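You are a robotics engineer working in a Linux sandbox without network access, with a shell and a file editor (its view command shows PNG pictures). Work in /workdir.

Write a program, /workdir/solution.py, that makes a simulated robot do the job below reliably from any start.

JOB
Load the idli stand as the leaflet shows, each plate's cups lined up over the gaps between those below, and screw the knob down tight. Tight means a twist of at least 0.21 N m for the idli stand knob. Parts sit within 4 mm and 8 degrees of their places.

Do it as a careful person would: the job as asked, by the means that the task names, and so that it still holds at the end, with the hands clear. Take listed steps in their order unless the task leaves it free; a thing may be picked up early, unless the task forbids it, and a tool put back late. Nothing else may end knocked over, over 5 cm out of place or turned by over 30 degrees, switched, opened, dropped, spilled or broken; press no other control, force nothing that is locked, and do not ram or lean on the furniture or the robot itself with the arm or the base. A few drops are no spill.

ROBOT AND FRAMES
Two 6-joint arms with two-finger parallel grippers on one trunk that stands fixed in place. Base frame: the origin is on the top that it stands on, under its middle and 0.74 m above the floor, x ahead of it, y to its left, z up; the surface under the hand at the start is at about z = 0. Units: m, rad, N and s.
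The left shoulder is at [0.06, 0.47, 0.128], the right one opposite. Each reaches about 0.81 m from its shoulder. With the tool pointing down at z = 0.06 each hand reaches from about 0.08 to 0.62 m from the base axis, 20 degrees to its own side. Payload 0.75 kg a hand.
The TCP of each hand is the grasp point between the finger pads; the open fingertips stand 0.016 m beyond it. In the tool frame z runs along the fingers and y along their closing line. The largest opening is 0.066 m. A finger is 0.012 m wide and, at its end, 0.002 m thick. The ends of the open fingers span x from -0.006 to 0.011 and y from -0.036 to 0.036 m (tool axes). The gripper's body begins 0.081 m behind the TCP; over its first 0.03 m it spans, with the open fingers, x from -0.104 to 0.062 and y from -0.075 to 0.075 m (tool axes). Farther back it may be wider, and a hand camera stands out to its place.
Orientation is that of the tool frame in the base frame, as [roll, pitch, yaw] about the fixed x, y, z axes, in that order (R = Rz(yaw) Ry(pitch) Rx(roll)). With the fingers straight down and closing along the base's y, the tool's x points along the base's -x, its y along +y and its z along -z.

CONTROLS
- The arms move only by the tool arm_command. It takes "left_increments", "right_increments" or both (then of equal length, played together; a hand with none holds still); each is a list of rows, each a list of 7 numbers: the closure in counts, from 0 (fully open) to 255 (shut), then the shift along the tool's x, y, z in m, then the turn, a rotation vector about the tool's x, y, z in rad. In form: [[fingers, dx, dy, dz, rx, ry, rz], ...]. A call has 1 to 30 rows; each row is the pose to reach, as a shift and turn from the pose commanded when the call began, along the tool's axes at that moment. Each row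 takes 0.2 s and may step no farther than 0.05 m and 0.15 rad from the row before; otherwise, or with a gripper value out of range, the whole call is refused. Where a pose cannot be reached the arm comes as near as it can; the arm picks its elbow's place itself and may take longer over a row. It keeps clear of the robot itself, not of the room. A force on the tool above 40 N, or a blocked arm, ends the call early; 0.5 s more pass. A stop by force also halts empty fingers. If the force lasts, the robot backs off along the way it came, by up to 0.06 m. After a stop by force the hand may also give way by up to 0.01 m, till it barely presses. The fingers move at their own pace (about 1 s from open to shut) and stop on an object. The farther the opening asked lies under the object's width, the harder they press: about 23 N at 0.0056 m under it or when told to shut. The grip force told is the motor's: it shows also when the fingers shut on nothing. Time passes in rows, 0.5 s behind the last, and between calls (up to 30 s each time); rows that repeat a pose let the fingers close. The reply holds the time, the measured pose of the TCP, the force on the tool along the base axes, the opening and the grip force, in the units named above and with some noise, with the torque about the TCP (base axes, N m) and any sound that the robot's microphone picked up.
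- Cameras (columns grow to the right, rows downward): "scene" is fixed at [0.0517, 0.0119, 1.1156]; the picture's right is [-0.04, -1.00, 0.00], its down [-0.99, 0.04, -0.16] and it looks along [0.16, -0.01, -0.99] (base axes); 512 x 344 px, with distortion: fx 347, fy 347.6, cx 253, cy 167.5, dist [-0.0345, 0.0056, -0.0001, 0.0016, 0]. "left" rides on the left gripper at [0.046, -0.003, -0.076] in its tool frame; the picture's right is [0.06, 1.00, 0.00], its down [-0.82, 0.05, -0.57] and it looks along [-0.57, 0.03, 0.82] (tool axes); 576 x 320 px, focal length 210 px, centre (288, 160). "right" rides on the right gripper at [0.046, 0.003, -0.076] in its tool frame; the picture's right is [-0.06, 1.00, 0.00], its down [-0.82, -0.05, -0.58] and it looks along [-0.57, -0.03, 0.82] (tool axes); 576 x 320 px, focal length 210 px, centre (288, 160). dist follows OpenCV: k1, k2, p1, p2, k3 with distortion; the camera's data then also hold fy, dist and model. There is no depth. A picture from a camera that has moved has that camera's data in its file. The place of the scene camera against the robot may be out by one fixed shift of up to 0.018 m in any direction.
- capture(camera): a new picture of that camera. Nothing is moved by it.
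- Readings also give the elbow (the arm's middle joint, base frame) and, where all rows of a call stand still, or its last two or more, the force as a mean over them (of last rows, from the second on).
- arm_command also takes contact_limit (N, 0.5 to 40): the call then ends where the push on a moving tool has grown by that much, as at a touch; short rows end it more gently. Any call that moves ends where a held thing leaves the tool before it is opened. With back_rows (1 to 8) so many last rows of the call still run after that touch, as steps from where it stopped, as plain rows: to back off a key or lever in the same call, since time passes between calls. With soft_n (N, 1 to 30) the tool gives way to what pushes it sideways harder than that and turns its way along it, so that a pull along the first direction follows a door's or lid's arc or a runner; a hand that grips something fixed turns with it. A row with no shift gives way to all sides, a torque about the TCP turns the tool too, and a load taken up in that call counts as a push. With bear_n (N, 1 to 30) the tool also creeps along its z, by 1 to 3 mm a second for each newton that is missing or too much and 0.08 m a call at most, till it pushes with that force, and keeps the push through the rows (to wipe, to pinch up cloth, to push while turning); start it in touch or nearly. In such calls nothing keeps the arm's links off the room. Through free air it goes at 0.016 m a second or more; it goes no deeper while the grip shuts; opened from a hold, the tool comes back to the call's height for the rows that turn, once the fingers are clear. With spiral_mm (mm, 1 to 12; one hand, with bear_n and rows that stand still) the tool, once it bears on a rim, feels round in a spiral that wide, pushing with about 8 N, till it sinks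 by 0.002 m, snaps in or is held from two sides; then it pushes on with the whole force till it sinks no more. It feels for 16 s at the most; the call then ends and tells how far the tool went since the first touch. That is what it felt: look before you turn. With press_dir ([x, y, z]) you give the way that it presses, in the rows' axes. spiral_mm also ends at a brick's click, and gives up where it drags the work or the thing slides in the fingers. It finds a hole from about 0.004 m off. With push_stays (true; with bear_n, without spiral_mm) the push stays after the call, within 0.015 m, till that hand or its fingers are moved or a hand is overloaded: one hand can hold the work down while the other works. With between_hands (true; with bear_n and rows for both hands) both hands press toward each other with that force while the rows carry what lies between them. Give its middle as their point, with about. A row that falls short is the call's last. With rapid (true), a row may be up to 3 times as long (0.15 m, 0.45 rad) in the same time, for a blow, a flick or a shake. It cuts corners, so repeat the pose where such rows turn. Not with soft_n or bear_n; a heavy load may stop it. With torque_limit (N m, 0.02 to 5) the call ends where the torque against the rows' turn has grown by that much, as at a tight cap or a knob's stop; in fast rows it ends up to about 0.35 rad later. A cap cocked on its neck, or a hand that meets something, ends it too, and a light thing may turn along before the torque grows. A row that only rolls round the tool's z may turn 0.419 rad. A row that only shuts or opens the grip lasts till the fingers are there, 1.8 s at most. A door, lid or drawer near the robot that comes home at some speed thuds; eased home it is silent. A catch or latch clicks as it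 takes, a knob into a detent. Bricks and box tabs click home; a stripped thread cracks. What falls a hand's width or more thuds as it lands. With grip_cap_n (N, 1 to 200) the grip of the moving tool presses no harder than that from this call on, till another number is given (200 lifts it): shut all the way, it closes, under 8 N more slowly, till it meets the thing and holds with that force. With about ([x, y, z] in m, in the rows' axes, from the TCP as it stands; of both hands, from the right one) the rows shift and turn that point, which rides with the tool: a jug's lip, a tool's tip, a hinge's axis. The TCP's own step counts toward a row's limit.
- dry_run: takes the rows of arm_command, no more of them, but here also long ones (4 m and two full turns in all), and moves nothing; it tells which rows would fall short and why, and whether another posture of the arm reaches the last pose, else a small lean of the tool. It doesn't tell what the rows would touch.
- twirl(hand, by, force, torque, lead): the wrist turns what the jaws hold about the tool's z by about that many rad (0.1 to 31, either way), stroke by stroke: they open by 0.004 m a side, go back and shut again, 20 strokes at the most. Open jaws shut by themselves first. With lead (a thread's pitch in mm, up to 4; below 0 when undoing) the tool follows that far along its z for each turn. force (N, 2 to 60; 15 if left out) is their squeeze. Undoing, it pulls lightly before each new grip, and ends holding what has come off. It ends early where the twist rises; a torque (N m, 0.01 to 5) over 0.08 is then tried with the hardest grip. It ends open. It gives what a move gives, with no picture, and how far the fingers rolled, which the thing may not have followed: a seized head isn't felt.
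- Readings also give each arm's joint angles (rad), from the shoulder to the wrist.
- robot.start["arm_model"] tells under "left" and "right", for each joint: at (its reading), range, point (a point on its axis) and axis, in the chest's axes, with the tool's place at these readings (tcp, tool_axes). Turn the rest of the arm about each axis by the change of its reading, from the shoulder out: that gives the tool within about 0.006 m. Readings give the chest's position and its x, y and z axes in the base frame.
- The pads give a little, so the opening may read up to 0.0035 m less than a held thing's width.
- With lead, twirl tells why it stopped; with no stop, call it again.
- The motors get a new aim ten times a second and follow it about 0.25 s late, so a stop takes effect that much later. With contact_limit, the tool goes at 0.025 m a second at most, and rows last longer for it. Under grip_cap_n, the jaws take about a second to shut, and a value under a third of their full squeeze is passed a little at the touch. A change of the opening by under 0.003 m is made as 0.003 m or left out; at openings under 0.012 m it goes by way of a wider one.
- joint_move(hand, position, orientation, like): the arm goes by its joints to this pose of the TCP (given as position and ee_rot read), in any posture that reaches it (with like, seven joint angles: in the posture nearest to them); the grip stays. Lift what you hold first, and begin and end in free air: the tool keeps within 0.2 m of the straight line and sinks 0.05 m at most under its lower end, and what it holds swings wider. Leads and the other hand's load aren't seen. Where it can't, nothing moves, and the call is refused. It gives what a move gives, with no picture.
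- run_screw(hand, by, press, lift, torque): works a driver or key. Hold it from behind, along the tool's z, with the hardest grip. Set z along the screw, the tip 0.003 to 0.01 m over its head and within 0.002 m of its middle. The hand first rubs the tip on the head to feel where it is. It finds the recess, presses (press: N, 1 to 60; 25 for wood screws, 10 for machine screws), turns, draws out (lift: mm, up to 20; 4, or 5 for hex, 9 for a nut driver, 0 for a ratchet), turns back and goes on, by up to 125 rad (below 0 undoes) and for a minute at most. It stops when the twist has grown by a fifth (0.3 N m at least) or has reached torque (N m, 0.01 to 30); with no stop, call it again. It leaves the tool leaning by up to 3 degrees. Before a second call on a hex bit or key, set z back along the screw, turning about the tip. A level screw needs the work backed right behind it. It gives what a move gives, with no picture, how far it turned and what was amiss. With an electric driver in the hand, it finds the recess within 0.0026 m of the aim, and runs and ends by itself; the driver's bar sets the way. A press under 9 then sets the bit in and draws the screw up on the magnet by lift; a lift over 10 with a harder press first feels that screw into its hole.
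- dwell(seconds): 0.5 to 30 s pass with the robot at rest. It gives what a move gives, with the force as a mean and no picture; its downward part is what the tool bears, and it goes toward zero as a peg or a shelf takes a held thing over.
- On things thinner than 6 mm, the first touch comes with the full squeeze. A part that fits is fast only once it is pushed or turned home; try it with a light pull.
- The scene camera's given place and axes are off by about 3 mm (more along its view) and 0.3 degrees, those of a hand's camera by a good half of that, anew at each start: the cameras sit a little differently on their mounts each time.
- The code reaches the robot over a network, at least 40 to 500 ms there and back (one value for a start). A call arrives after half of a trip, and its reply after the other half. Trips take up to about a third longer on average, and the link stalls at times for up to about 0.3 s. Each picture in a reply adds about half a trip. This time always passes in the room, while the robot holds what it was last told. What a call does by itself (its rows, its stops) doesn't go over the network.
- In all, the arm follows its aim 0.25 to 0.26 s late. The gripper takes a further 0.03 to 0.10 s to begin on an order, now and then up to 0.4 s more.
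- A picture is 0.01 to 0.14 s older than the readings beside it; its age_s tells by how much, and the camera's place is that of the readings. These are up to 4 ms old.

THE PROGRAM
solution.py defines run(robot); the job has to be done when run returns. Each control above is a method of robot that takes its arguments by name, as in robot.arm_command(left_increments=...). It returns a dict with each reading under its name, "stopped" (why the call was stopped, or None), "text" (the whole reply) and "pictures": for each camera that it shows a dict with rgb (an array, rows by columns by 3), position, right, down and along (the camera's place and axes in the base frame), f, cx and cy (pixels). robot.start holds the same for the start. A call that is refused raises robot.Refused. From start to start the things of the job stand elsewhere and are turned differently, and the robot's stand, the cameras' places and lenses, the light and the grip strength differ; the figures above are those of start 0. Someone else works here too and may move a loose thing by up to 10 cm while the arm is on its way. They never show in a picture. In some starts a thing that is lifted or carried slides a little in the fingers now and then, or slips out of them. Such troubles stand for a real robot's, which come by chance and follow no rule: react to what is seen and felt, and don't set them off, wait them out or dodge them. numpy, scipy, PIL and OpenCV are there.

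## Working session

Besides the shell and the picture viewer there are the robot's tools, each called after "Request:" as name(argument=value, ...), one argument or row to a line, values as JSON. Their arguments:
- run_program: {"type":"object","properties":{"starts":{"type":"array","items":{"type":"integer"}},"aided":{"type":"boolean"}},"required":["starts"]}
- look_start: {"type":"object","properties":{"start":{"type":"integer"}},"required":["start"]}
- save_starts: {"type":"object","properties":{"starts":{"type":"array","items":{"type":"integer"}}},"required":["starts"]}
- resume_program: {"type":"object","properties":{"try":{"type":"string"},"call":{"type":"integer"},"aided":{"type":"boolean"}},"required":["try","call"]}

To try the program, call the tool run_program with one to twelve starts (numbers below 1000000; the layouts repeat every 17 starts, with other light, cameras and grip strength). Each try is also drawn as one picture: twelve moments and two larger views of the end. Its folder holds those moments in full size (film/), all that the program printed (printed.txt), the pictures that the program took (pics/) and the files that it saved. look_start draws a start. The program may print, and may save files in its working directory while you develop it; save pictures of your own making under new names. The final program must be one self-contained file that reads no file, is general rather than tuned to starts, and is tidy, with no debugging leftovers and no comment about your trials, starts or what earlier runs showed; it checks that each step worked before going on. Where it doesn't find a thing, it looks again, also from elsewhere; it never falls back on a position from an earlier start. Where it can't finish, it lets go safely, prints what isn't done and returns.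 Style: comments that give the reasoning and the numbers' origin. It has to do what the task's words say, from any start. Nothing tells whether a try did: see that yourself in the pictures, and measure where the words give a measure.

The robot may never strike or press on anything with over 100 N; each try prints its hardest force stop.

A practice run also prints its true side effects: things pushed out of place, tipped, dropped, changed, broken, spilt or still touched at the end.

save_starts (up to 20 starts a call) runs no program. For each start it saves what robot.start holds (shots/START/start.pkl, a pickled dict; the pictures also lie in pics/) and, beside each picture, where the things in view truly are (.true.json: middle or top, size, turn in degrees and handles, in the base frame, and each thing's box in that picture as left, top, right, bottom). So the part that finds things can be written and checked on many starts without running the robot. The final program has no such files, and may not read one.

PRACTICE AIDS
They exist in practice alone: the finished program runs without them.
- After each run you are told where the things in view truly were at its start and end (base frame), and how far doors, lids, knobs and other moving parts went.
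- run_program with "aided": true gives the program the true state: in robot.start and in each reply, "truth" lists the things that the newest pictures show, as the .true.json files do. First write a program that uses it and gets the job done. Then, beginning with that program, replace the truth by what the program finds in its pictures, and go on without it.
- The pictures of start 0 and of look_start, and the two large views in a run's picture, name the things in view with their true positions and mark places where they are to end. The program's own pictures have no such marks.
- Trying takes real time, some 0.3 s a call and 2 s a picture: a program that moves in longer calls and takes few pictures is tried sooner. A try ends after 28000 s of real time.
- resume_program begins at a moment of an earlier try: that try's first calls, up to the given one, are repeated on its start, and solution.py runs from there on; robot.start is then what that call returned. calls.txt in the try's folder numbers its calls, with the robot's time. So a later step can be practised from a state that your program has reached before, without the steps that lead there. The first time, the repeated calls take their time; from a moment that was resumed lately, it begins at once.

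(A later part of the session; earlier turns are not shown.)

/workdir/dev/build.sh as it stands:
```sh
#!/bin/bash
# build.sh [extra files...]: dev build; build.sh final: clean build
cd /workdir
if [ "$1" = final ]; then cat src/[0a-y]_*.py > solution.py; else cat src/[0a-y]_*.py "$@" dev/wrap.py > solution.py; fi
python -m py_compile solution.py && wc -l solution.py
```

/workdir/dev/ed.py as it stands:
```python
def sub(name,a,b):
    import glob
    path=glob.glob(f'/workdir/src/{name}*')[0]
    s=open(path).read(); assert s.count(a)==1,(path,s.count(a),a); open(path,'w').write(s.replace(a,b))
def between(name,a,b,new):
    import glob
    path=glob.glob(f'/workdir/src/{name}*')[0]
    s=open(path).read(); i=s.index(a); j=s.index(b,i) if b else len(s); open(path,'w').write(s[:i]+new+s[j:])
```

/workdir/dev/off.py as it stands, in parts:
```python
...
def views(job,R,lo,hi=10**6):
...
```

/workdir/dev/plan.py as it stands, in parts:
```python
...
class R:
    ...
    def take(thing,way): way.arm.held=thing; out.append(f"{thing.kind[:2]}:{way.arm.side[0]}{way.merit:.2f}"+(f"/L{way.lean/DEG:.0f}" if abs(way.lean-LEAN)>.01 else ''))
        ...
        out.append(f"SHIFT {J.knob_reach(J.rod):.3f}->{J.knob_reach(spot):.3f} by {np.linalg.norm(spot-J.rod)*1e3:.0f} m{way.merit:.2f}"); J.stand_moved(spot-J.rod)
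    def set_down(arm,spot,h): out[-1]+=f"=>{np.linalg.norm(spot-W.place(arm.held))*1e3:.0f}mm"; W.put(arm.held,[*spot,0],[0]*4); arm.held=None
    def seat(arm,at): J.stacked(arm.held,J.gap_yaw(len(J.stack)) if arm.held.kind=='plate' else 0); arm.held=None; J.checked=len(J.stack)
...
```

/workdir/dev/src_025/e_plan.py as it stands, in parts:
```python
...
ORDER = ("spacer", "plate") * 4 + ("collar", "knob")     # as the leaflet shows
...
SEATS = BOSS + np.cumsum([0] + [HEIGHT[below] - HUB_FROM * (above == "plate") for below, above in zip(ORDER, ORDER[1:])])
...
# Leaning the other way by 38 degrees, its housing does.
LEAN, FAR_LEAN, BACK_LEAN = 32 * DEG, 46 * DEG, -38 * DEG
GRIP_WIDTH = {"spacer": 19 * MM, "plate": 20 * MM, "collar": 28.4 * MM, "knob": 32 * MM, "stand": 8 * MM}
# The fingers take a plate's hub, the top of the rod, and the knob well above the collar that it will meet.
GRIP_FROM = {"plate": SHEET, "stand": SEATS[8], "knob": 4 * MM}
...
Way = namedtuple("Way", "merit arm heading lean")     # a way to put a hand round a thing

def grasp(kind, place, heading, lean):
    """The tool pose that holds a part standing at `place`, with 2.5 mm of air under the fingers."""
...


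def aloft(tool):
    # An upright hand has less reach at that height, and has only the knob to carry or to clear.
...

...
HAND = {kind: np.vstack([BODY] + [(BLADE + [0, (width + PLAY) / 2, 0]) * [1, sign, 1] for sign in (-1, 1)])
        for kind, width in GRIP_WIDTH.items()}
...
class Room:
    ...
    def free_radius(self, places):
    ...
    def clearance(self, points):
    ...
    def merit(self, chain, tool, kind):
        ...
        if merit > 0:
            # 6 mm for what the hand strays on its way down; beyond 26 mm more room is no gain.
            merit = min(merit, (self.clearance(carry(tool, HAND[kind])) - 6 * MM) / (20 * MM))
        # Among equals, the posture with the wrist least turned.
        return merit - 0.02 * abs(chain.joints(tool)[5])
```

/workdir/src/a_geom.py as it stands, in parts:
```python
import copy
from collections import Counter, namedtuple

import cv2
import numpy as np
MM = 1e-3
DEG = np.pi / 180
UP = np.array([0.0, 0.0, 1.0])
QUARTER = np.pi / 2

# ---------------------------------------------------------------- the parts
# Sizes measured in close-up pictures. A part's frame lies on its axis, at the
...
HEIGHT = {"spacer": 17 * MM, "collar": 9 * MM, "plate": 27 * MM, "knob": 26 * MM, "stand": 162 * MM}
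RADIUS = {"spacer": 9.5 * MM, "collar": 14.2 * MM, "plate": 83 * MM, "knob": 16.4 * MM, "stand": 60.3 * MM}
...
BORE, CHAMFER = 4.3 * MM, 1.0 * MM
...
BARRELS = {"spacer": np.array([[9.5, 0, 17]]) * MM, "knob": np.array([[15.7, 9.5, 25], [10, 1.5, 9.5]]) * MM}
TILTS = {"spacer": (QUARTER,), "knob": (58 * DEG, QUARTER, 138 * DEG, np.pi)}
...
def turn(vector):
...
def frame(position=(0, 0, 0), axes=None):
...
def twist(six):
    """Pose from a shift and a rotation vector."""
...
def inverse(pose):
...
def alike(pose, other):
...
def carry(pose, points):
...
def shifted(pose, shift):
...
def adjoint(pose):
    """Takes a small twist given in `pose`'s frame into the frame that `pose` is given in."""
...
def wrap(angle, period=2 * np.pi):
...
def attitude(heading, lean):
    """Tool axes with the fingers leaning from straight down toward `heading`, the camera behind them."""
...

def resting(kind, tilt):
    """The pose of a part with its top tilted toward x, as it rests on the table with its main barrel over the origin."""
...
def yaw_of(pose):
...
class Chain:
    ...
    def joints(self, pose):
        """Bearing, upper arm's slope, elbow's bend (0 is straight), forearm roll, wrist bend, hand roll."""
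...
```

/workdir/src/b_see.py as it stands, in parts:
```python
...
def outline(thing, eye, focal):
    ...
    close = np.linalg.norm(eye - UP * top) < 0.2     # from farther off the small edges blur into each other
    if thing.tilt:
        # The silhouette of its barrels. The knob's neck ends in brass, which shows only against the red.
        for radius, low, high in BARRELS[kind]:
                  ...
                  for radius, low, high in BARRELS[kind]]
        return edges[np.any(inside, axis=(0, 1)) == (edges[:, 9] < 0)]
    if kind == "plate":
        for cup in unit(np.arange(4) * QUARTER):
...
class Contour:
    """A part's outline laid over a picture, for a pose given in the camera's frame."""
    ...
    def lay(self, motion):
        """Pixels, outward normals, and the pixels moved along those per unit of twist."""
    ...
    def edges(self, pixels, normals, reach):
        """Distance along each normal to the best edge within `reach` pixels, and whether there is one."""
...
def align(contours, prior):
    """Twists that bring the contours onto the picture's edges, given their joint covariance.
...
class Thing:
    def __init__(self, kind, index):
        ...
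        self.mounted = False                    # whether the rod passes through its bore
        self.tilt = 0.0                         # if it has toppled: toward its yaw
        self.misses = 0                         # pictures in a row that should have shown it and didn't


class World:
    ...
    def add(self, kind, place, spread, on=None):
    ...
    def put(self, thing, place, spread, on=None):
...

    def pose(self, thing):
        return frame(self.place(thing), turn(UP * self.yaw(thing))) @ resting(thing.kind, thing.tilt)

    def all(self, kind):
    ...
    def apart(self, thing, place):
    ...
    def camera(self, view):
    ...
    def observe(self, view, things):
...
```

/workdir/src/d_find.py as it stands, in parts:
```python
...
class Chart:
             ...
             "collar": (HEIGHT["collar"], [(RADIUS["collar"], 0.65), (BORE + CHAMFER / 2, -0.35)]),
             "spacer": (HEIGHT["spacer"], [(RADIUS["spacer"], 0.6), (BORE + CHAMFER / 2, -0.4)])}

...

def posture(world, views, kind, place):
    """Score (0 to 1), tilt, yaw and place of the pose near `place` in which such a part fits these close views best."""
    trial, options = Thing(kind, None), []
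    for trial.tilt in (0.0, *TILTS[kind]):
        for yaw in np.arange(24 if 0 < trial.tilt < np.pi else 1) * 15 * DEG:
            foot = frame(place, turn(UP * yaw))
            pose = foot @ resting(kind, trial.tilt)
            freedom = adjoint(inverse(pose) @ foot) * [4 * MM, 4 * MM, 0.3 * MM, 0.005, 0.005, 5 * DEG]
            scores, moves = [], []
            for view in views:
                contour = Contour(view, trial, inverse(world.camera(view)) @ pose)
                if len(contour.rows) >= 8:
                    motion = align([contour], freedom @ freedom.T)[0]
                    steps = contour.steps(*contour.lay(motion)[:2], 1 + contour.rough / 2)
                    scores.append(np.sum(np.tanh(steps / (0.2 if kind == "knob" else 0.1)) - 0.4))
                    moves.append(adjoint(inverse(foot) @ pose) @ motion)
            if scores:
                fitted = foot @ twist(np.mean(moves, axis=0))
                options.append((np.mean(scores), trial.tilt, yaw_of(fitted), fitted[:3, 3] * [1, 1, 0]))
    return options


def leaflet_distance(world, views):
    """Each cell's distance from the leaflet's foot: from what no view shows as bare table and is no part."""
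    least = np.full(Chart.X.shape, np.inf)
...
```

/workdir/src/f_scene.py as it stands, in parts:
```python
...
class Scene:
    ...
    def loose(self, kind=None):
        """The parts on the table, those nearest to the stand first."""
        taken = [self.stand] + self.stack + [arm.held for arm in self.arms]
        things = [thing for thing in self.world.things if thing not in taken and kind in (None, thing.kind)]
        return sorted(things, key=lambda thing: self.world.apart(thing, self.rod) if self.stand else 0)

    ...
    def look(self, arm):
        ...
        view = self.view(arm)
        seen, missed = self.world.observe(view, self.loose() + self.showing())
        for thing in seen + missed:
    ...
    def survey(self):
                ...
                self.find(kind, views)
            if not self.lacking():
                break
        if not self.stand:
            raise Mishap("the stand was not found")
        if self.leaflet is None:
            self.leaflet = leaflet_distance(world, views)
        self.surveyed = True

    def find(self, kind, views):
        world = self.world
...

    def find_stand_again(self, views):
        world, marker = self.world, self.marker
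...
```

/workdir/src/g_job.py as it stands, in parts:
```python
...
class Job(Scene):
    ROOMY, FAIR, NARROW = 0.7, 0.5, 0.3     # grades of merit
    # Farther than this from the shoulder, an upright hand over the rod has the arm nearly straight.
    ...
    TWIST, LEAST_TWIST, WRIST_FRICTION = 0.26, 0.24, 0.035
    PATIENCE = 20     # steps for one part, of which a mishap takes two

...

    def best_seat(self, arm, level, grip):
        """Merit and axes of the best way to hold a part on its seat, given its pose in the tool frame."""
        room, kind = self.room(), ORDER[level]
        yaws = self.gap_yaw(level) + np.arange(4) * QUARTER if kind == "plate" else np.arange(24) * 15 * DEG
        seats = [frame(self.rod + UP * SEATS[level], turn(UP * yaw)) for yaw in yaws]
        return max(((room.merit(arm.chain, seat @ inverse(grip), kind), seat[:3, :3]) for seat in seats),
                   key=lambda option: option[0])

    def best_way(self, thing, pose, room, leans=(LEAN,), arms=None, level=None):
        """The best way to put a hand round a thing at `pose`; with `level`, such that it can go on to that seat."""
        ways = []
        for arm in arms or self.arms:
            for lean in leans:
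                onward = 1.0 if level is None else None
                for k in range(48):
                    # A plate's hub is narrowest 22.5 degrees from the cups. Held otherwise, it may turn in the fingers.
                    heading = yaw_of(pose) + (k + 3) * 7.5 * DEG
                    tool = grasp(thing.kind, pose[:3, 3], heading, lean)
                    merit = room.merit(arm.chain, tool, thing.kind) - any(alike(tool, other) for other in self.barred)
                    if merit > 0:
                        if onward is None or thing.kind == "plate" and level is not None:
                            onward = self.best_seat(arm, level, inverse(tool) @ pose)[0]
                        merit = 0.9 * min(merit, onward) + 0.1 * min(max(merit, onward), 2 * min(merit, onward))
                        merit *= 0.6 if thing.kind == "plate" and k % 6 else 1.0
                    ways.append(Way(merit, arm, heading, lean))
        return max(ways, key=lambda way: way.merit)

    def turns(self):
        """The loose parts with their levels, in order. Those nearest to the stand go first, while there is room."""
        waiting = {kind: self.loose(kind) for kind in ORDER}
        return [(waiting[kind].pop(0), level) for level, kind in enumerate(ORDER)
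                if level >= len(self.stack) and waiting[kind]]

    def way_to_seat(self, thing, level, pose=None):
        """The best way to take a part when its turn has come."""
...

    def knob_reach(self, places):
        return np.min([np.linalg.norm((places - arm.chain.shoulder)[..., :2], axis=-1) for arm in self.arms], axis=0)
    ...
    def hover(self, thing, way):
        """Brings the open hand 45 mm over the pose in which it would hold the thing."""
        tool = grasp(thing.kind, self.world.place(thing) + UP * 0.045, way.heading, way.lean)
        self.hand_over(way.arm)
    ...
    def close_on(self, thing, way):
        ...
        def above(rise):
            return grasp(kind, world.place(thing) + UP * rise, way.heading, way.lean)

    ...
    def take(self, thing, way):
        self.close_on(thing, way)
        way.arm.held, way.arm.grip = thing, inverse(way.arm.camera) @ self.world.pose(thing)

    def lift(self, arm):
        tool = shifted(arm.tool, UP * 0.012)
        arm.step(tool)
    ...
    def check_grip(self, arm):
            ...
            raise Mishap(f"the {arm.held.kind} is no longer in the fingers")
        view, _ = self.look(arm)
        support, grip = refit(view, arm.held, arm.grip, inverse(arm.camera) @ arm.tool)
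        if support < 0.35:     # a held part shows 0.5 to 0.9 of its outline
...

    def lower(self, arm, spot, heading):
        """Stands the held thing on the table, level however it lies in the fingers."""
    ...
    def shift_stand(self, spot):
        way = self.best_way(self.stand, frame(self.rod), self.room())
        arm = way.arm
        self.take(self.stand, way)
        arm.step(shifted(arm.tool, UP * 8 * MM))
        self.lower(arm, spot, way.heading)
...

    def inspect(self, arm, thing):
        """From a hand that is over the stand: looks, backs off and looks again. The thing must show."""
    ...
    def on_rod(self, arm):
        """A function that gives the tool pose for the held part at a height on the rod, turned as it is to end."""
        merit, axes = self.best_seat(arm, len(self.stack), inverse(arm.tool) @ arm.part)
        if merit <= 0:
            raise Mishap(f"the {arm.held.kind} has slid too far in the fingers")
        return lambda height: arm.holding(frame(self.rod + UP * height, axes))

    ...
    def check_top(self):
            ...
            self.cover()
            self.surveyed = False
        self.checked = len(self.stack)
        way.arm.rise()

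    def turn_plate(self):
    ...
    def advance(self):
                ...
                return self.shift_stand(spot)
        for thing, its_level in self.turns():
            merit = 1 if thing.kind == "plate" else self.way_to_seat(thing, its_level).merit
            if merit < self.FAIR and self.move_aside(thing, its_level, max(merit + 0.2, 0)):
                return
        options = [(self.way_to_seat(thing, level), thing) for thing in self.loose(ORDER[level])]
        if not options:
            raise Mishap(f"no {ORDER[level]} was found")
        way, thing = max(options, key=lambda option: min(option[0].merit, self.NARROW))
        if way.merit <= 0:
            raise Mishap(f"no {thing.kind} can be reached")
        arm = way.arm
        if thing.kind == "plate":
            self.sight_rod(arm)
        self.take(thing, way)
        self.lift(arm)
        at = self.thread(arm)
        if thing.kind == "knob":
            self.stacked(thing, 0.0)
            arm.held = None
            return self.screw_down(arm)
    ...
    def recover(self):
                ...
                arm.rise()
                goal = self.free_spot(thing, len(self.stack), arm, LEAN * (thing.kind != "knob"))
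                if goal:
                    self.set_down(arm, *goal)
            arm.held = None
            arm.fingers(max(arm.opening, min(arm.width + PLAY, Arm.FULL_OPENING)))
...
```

```bash
cd /workdir && cp -r src dev/src_027 && cat > /tmp/e5.py <<'E'
exec(open('/workdir/dev/ed.py').read())
# ---- seeing
sub('b_','''    if thing.tilt:
        # The silhouette''','''    if thing.tilt and close:
        # The silhouette''')
sub('b_','''        return edges[np.any(inside, axis=(0, 1)) == (edges[:, 9] < 0)]
    if kind == "plate":''','''        rows[:] = [edges[np.any(inside, axis=(0, 1)) == (edges[:, 9] < 0)]]
    elif thing.tilt:
        pass
    elif kind == "plate":''')
sub('b_','''        self.tilt = 0.0                         # if it has toppled: toward its yaw
''','''        self.tilt = 0.0                         # if it has toppled: toward its yaw
        self.doubtful = False                   # whether it takes a close look to tell that
''')
sub('b_','''    def pose(self, thing):
        return frame(self.place(thing), turn(UP * self.yaw(thing))) @ resting(thing.kind, thing.tilt)
''','''    def foot(self, thing):
        return upright(self.place(thing), self.yaw(thing))

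    def pose(self, thing):
        return self.foot(thing) @ resting(thing.kind, thing.tilt)

    def turn_to(self, thing, yaw):
        self.mean[thing.index + 3] = yaw
''')
sub('a_','''def resting(kind, tilt):''','''def upright(place, yaw):
    return frame(place, turn(UP * yaw))


def resting(kind, tilt):''')
sub('d_','''"spacer": (HEIGHT["spacer"], [(RADIUS["spacer"], 0.6), (BORE + CHAMFER / 2, -0.4)])}''','''"spacer": (HEIGHT["spacer"], [(RADIUS["spacer"], 0.6), (BORE + CHAMFER / 2, -0.4)]),
             "lying spacer": (11 * MM, [(RADIUS["spacer"], 1)])}''')
between('d_','def posture(','def leaflet_distance','''def posture(world, views, kind, place):
    """Score, tilt and foot of the pose near `place` that explains the most edge points in these close views."""
    trial, options = Thing(kind, None), []
    for trial.tilt in (0.0, *TILTS[kind]):
        for yaw in np.arange(24 if 0 < trial.tilt < np.pi else 1) * 15 * DEG:
            foot, rest = upright(place, yaw), resting(kind, trial.tilt)
            freedom = adjoint(inverse(rest)) * [4 * MM, 4 * MM, 0.3 * MM, 0.005, 0.005, 5 * DEG]
            scores, moves = np.zeros(len(views)), []
            for k, view in enumerate(views):
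                contour = Contour(view, trial, inverse(world.camera(view)) @ foot @ rest)
                if len(contour.rows) >= 8:
                    motion = align([contour], freedom @ freedom.T)[0]
                    steps = contour.steps(*contour.lay(motion)[:2], 1 + contour.rough / 2)
                    # A point without an edge counts against the pose. The knob's red makes steps twice as high.
                    scores[k] = np.sum(np.tanh(steps / (0.2 if kind == "knob" else 0.1)) - 0.4)
                    moves.append(adjoint(rest) @ motion)
            if moves:
                # A leaning knob can look like an upright one from one side, so upright is given a start.
                options.append((scores.mean() + 3 * (kind == "knob" and not trial.tilt), trial.tilt,
                                foot @ twist(np.mean(moves, axis=0))))
    return max(options, key=lambda option: option[0], default=(0.0, 0.0, frame(place)))


''')
# ---- planning
between('e_','def grasp(','def aloft','''def grasp(kind, place, heading, lean, tilt=0.0):
    """The tool pose that holds a part resting at `place`, with 2.5 mm of air under the fingers."""
    axes = attitude(heading, lean)
    if tilt:
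        # The pads take a toppled part by its middle, so as to clear the table however it is turned.
        middle = carry(resting(kind, tilt), UP * BARRELS[kind][0, 1:].mean())
        return frame(place + UP * max(middle[2], 9.5 * MM) - axes @ [1.5 * MM, 0, 12 * MM], axes)
    # The fingertip's lowest corner goes on the part's axis; an upright hand's own axis does, so as to turn it.
    tip = np.array([7.5 if lean > 0 else -4.5 if lean < 0 else 0, 0, 16]) * MM
    return frame(place + UP * (GRIP_FROM.get(kind, 0) + 2.5 * MM) - axes @ tip, axes)


def next_tilt(tilt):
    """A hand can lean over by a quarter turn, so a part that is more than that from upright takes two goes."""
    return QUARTER * (tilt > QUARTER)


''')
sub('e_','''        self.leaflet = leaflet
''','''        self.leaflet = leaflet
        self.margin = 6 * MM     # for what the hand strays on its way down
''')
sub('e_','''            # 6 mm for what the hand strays on its way down; beyond 26 mm more room is no gain.
            merit = min(merit, (self.clearance(carry(tool, HAND[kind])) - 6 * MM) / (20 * MM))
        # Among equals, the posture with the wrist least turned.
        return merit - 0.02 * abs(chain.joints(tool)[5])
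''','''            # More than 20 mm to spare is no gain.
            merit = min(merit, (self.clearance(carry(tool, HAND[kind])) - self.margin) / (20 * MM))
        # Among equals, the posture with the wrist least turned.
        return merit - 0.02 * abs(chain.joints(tool)[5] * merit)

    def best_hold(self, chain, kind, grip, poses):
        """The merit of the best of these poses for a part that has the pose `grip` in the tool frame, and that pose."""
        return max(((self.merit(chain, pose @ inverse(grip), kind), pose) for pose in poses),
                   key=lambda option: option[0], default=(-1.0, None))
''')
# ---- scene
sub('f_','''        self.surveyed = False

''','''        self.surveyed = False
        self.astray = set()      # kinds of which a part has left the table and may have fallen since

''')
sub('f_','''        """The parts on the table, those nearest to the stand first."""''','''        """The parts on the table: upright ones first, and of those the nearest to the stand."""''')
sub('f_','''key=lambda thing: self.world.apart(thing, self.rod) if self.stand else 0)''','''key=lambda thing: thing.tilt + self.world.apart(thing, self.rod) if self.stand else 0)''')
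sub('f_','''self.world.observe(view, self.loose() + self.showing())''','''self.world.observe(view, [thing for thing in self.loose() if not thing.doubtful] + self.showing())''')
sub('f_','''            if not self.lacking():
                break
''','''            if not self.lacking():
                break
        self.find("spacer", views, lying=True)
''')
between('f_','    def find(self','    def find_stand_again','''    def find(self, kind, views, lying=False):
        world = self.world
        if kind not in self.lacking():
            return
        score, yaw = likeness(world, views, "lying " * lying + kind, 0.0)
        for thing in world.things:
            score[Chart.within(world.place(thing), 0.8 * (RADIUS[thing.kind] + RADIUS[kind]))] = 0
        while kind in self.lacking() and score.max() > LIKELY:
            cell = score.argmax()
            spread = [0.02, 0.02, 0.1 * MM, 0.08] if kind == "plate" else [3 * MM, 3 * MM, 0.1 * MM, 0.0]
            thing = world.add(kind, [*Chart.place(cell), yaw.flat[cell]], spread)
            # From up here a toppled knob looks like an upright one, and a lying spacer like a faint upright one.
            thing.doubtful = lying or kind in self.astray and (kind == "knob" or kind == "spacer" and score.max() < 0.5)
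            score[Chart.within(Chart.place(cell), 1.6 * RADIUS[kind])] = 0
            if not thing.doubtful and not sum(len(world.observe(view, [thing])[0]) for view in views):
                world.things.remove(thing)
            elif kind == "stand":
                self.stand = thing

''')
# ---- job
between('g_','    def best_seat(','    def turns(','''    def best_seat(self, arm, level, grip):
        """Merit and pose of the best way to hold a part on its seat, given its pose in the tool frame."""
        kind = ORDER[level]
        yaws = self.gap_yaw(level) + np.arange(4) * QUARTER if kind == "plate" else ALL_ROUND
        return self.room().best_hold(arm.chain, kind, grip, [upright(self.rod + UP * SEATS[level], yaw) for yaw in yaws])

    def best_way(self, thing, foot, room, leans=(LEAN,), headings=None, arms=None, level=None):
        """The best way to put a hand round a thing that rests on `foot`; with `level`, such that it can go on to that seat."""
        ways = []
        for arm, lean in product(arms or self.arms, leans):
            onward = 1.0 if level is None else None
            for heading in yaw_of(foot) + np.arange(48) * 7.5 * DEG if headings is None else headings:
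                tool = grasp(thing.kind, foot[:3, 3], heading, lean, thing.tilt)
                merit = room.merit(arm.chain, tool, thing.kind) - any(alike(tool, other) for other in self.barred)
                if merit > 0:
                    if onward is None or thing.kind == "plate" and level is not None:
                        onward = self.best_seat(arm, level, inverse(tool) @ foot)[0]
                    merit = 0.9 * min(merit, onward) + 0.1 * min(max(merit, onward), 2 * min(merit, onward))
                    # A plate's hub is narrowest 22.5 degrees from the cups. Held otherwise, it may turn in the fingers.
                    if thing.kind == "plate" and abs(wrap(heading - yaw_of(foot) - 22.5 * DEG, 45 * DEG)) > DEG:
                        merit *= 0.6
                ways.append(Way(merit, arm, heading, lean))
        return max(ways, key=lambda way: way.merit)

    def way_to_right(self, thing, foot, room):
        """The best way to take a toppled part such that leaning the hand over will right it, and the yaw to give it."""
        swing, options = thing.tilt - next_tilt(thing.tilt), []
        # Any yaw will do for a knob that is upside down, and either end of a spacer.
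        for yaw in yaw_of(foot) + (ALL_ROUND if thing.tilt == np.pi else ALL_ROUND[::12 if thing.kind == "spacer" else 24]):
            for heading, lean in ((yaw, MIDDLE_LEAN - swing / 2), (yaw + np.pi, MIDDLE_LEAN + swing / 2)):
                options.append((self.best_way(thing, foot, room, [lean], [heading]), yaw))
        return max(options, key=lambda option: option[0].merit)

''')
between('g_','    def way_to_seat(','    def knob_reach','''    def way_to_seat(self, thing, level, foot=None):
        """The best way to take an upright part when its turn has come."""
        room = self.room(level, [other for other, earlier in self.turns() if earlier < level or other.index == thing.index])
        foot = self.world.foot(thing) if foot is None else foot
        return self.best_way(thing, foot, room, [LEAN * (thing.kind != "knob")], level=level)

    def free_spot(self, thing, level, arm, grip, tilt):
        """The nearest foot on which a hand with this grip can leave the thing so tilted, and take it on from there."""
        room, place = self.room(len(self.stack), [thing]), self.world.place(thing)
        left, rest = copy.copy(thing), resting(thing.kind, tilt)
        left.tilt = tilt
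        spots = np.array([[x, y, 0] for x in np.arange(0.09, 0.43, 0.03) for y in np.arange(-0.36, 0.37, 0.03)])
        spots = spots[(room.free_radius(spots) > RADIUS[thing.kind] + 0.025)
                      & (np.linalg.norm(spots - self.rod, axis=1) > 0.19)]
        for spot in spots[np.argsort(np.linalg.norm(spots - place, axis=1))]:
            feet = [upright(spot, yaw) for yaw in ALL_ROUND]
            feet = [foot for foot in feet if not tilt or self.way_to_right(left, foot, room)[0].merit > self.FAIR]
            merit, foot = room.best_hold(arm.chain, thing.kind, grip @ inverse(rest), feet)
            if merit > self.FAIR and (tilt or self.way_to_seat(left, level, foot).merit > self.FAIR):
                return foot
        return None

''')
sub('e_','''LEAN, FAR_LEAN, BACK_LEAN = 32 * DEG, 46 * DEG, -38 * DEG
''','''LEAN, FAR_LEAN, BACK_LEAN = 32 * DEG, 46 * DEG, -38 * DEG
MIDDLE_LEAN = 3 * DEG     # of a swing that rights a toppled part
''')
sub('a_','''QUARTER = np.pi / 2
''','''QUARTER = np.pi / 2
ALL_ROUND = np.arange(24) * 15 * DEG
''')
sub('a_','''namedtuple
''','''namedtuple
from itertools import product
''')
sub('d_','''for yaw in np.arange(24 if 0 < trial.tilt < np.pi else 1) * 15 * DEG:''','''for yaw in ALL_ROUND if 0 < trial.tilt < np.pi else [0.0]:''')
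sub('g_','''self.world.place(thing) + UP * 0.045, way.heading, way.lean)''','''self.world.place(thing) + UP * self.HOVER, way.heading, way.lean, thing.tilt)''')
sub('g_','''        """Brings the open hand 45 mm over the pose in which it would hold the thing."""''','''        """Brings the open hand over the pose in which it would hold the thing."""''')
sub('g_','''    PATIENCE = 20''','''    HOVER = 0.045     # so high, the fingers clear all that lies on the table
    PATIENCE = 20''')
sub('g_','''world.place(thing) + UP * rise, way.heading, way.lean)''','''world.place(thing) + UP * rise, way.heading, way.lean, thing.tilt)''')
sub('g_','''        self.close_on(thing, way)
        way.arm.held''','''        self.close_on(thing, way)
        self.astray.add(thing.kind)
        if thing.tilt:     # the pads have squared it up
            self.world.turn_to(thing, way.heading + QUARTER * round((self.world.yaw(thing) - way.heading) / QUARTER))
        way.arm.held''')
sub('g_','''        view, _ = self.look(arm)
        support, grip''','''        if arm.held.tilt:
            return     # the fingers hide too much of its silhouette
        view, _ = self.look(arm)
        support, grip''')
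between('g_','    def lower(self','    def inspect(','''    def lower(self, arm, pose):
        """Brings the held thing down to this pose on the table, however it lies in the fingers."""
        def at(height):
            return arm.holding(shifted(pose, UP * height))

        if arm.held is not self.stand:
            arm.move(aloft(at(0)), polar=True)
            self.watch_stand(arm)
            arm.move(at(0.03))
            self.check_grip(arm)
            arm.step(at(0.015))
        for height in (8 * MM, 3 * MM):
            arm.step(at(height))
        arm.settle(at(0), 3 * MM, tries=3)

    def set_down(self, arm, foot):
        thing, rest = arm.held, resting(arm.held.kind, arm.held.tilt)
        self.lower(arm, foot @ rest)
        foot = arm.part @ inverse(rest)
        self.world.put(thing, [*foot[:2, 3], 0, yaw_of(foot)], [2 * MM, 2 * MM, 0.1 * MM, 0.05])
        self.let_go(arm)
        thing.doubtful = bool(thing.tilt)     # on its side it may roll
        if not thing.doubtful:
            self.confirm(arm, thing)
            self.astray.discard(thing.kind)
        arm.rise()

    def relocate(self, thing, level, way, tilt=0.0):
        """Takes a part that way and leaves it so tilted on a free spot. Tells whether there was one."""
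        tool = grasp(thing.kind, self.world.place(thing), way.heading, way.lean, thing.tilt)
        foot = self.free_spot(thing, level, way.arm, inverse(tool) @ self.world.pose(thing), tilt)
        if foot is not None:
            self.take(thing, way)
            self.lift(way.arm)
            thing.tilt = tilt
            self.set_down(way.arm, foot)
        return foot is not None

    def move_aside(self, thing, level, least, margin=6 * MM):
        """Takes a part as it lies to where the hand will get at it, by a way with more merit than `least`, if any."""
        room, foot = self.room(len(self.stack), [thing]), self.world.foot(thing)
        room.margin = margin
        # The pads go on either side of a toppled part, or else on a spacer's two ends.
        headings = yaw_of(foot) + ALL_ROUND[::6 if thing.kind == "spacer" else 12] if 0 < thing.tilt < np.pi else None
        leans = [LEAN] if thing.kind == "plate" else [LEAN, 0.0, FAR_LEAN, BACK_LEAN]
        ways = [self.best_way(thing, foot, room, [lean], headings, [arm]) for arm, lean in product(self.arms, leans)]
        ways.sort(key=lambda way: -way.merit * (1.0 if way.lean == LEAN else 0.6))
        return any(way.merit > least and self.relocate(thing, level, way, thing.tilt) for way in ways)

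    def stand_up(self, thing, level):
        """Rights a toppled part, or else brings it to where that can be done. Tells whether there was a way."""
        way, yaw = self.way_to_right(thing, self.world.foot(thing), self.room(len(self.stack), [thing]))
        self.world.turn_to(thing, yaw)
        return way.merit > 0 and self.relocate(thing, level, way, next_tilt(thing.tilt)) or self.move_aside(thing, level, 0)

    def make_room(self, thing, level):
        """For a part that no hand gets at: moves a neighbour away, or else comes closer to things than usual."""
        for other, its_level in self.turns():
            gap = self.world.apart(other, self.world.place(thing)) - RADIUS[other.kind] - RADIUS[thing.kind]
            if other is not thing and gap < 0.022 and self.move_aside(other, its_level, 0):
                return
        if not self.move_aside(thing, level, 0, margin=0.0):
            raise Mishap(f"the {thing.kind} cannot be reached")

    def examine(self, thing):
        """Looks from close by, and from two sides, how a part lies that may have toppled."""
        world, views, headings, thing.tilt = self.world, [], None, 0.0
        for _ in range(2):
            way = self.best_way(thing, shifted(world.foot(thing), UP * self.HOVER), self.room(len(self.stack)), [LEAN], headings)
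            if way.merit > 0:
                self.hover(thing, way)
                views.append(self.look(way.arm)[0])
                way.arm.rise()
            headings = way.heading + np.array([-120, -105, -90, -75, 75, 90, 105, 120]) * DEG
        score, thing.tilt, foot = posture(world, views, thing.kind, world.place(thing))
        world.put(thing, [*foot[:2, 3], 0, yaw_of(foot)], [2 * MM, 2 * MM, 0.1 * MM, 0.07 * (0 < thing.tilt < np.pi)])
        thing.doubtful = False
        if score < 3:     # a spacer that is half hidden still scores 6
            world.things.remove(thing)

    def shift_stand(self, spot):
        way = self.best_way(self.stand, frame(self.rod), self.room())
        arm = way.arm
        self.take(self.stand, way)
        arm.step(shifted(arm.tool, UP * 8 * MM))
        self.lower(arm, upright(spot, yaw_of(arm.part)))
        self.stand_moved(arm.part[:3, 3] - self.rod)
        self.let_go(arm)
        self.inspect(arm, self.marker)

''')
sub('g_','''        merit, axes = self.best_seat(''','''        merit, seat = self.best_seat(''')
sub('g_','''arm.holding(frame(self.rod + UP * height, axes))''','''arm.holding(frame(self.rod + UP * height, seat[:3, :3]))''')
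between('g_','''        for thing, its_level in self.turns():
            merit = 1''','''        arm = way.arm
        if thing.kind == "plate":
            self.sight_rod''','''        for thing, its_level in self.turns():
            if thing.doubtful:
                return self.examine(thing)
            if thing.tilt:
                if self.stand_up(thing, its_level):
                    return
            elif thing.kind != "plate":
                merit = self.way_to_seat(thing, its_level).merit
                if merit < self.FAIR and self.move_aside(thing, its_level, max(merit + 0.2, 0)):
                    return
        parts = self.loose(ORDER[level])
        if not parts:
            raise Mishap(f"no {ORDER[level]} was found")
        options = [(self.way_to_seat(thing, level), thing) for thing in parts if not thing.tilt]
        options = [(way, thing) for way, thing in options if way.merit > 0]
        if not options:
            return self.make_room(parts[0], level)
        way, thing = max(options, key=lambda option: min(option[0].merit, self.NARROW))
''')
sub('g_','''                goal = self.free_spot(thing, len(self.stack), arm, LEAN * (thing.kind != "knob"))
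                if goal:
                    self.set_down(arm, *goal)
''','''                level = ORDER.index(thing.kind, len(self.stack))
                foot = self.free_spot(thing, level, arm, inverse(arm.tool) @ arm.part, thing.tilt)
                if foot is not None:
                    self.set_down(arm, foot)
''')
sub('g_','''    ROOMY, FAIR, NARROW = 0.7, 0.5, 0.3 ''','''    FAIR, NARROW = 0.5, 0.3 ''')
E
python /tmp/e5.py && dev/build.sh && sed -i 's/def set_down(arm,spot,h): out/def set_down(arm,foot): spot=foot[:3,3]; out/' dev/plan.py && python dev/plan.py
```

```text
1821 solution.py
0 co:l0.76=>230mm sp:l0.96 pl:r0.97 sp:l0.89 pl:l0.96 sp:r0.97 pl:r0.60 sp:l0.96 pl:l0.97 co:l0.97 kn:l0.84/L0 5s
1 SHIFT 0.521->0.505 by 24 m1.00 kn:r0.98=>78mm sp:l0.59 pl:r0.96 sp:l0.97 pl:l0.97 sp:r0.97 pl:r0.97 sp:l0.71 pl:l0.96 co:l0.97 kn:r0.58/L0 7s
2 SHIFT 0.524->0.510 by 36 m1.00 kn:l0.98=>152mm sp:r0.97 pl:l0.96 sp:r0.97 pl:r0.97 sp:r0.72 pl:l0.90 sp:r0.97 pl:r0.85 co:l0.50 kn:l0.64/L0 6s
3 sp:r0.92 pl:l0.97 sp:l0.54 pl:r0.96 sp:r0.96 pl:l0.96 sp:r0.96 pl:r0.77 co:r0.97 kn:r0.82/L0 5s
4 sp:l0.97 pl:l0.96 sp:l0.85 pl:r0.97 sp:r0.97 pl:l0.96 sp:l0.73 pl:r0.96 co:l0.97 kn:l0.69/L0 5s
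5 kn:l0.54=>234mm sp:l0.61 pl:r0.97 sp:l0.66 pl:l0.97 sp:l0.98 pl:l0.77 sp:r0.96 pl:r0.83 co:l0.61 kn:l1.00/L0 12s
6 SHIFT 0.527->0.504 by 24 m1.00 kn:r0.82=>72mm sp:l0.97 pl:r0.97 sp:l0.99 pl:l0.97 sp:r0.63 pl:r0.87 sp:r0.96 pl:l0.96 co:r0.73 kn:r0.70/L0 5s
7 SHIFT 0.530->0.504 by 28 m1.00 co:r1.00=>290mm kn:l0.98=>70mm sp:r0.98 pl:r0.97 sp:r0.97 pl:l0.97 sp:r0.97 pl:r0.96 sp:r0.41 pl:l0.97 co:r0.97 kn:r0.68/L0 9s
8 kn:l0.98=>73mm sp:r0.95 pl:r0.96 sp:r0.97 pl:l0.98 sp:r0.97 pl:r0.91 sp:l0.94 pl:l0.74 co:r0.72 kn:r0.75/L0 5s
9 SHIFT 0.544->0.508 by 36 m1.00 sp:l0.76 pl:l0.96 sp:l0.68 pl:r0.97 sp:r0.97 pl:l0.74 sp:l0.97 pl:r0.96 co:l0.50 kn:l0.65/L0 5s
10 SHIFT 0.548->0.512 by 36 m1.00 kn:r0.97=>60mm sp:r0.98 pl:r0.97 sp:l0.99 pl:l0.97 sp:r0.97 pl:r0.96 sp:r0.97 pl:l0.96 co:l0.97 kn:r0.60/L0 5s
11 sp:r0.34/L-38=>63mm sp:l0.94 pl:r0.96 sp:l0.98 pl:l0.97 sp:r0.97 pl:r0.96 sp:r0.66 pl:l0.97 co:r0.98 kn:r0.96/L0 5s
12 kn:l0.98=>47mm sp:r0.97 pl:r0.96 sp:l0.70 pl:l0.98 sp:l0.99 pl:r0.95 sp:r0.97 pl:l0.69 co:l0.97 kn:r0.65/L0 5s
13 SHIFT 0.524->0.504 by 20 m1.00 sp:r0.97 pl:r0.96 sp:l0.97 pl:l0.97 sp:l0.97 pl:r0.97 sp:l0.97 pl:l0.67 co:r0.82 kn:r0.70/L0 4s
14 sp:l0.97 pl:l0.96 sp:l0.97 pl:r0.97 sp:l0.99 pl:r0.74 sp:r0.97 pl:l0.95 co:l0.97 kn:l0.61/L0 4s
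15 SHIFT 0.533->0.505 by 28 m1.00 kn:l0.97=>194mm sp:r0.96 pl:r0.96 sp:l0.97 pl:l0.97 sp:r0.97 pl:l0.96 sp:r0.96 pl:r0.66 co:l0.99 kn:r0.71/L0 6s
16 SHIFT 0.536->0.504 by 32 m1.00 kn:r0.96=>55mm sp:r0.98 pl:r0.97 sp:l0.97 pl:l0.97 sp:l0.97 pl:r0.61 sp:l0.97 pl:l0.75 co:r0.67 kn:r0.72/L0 4s
```

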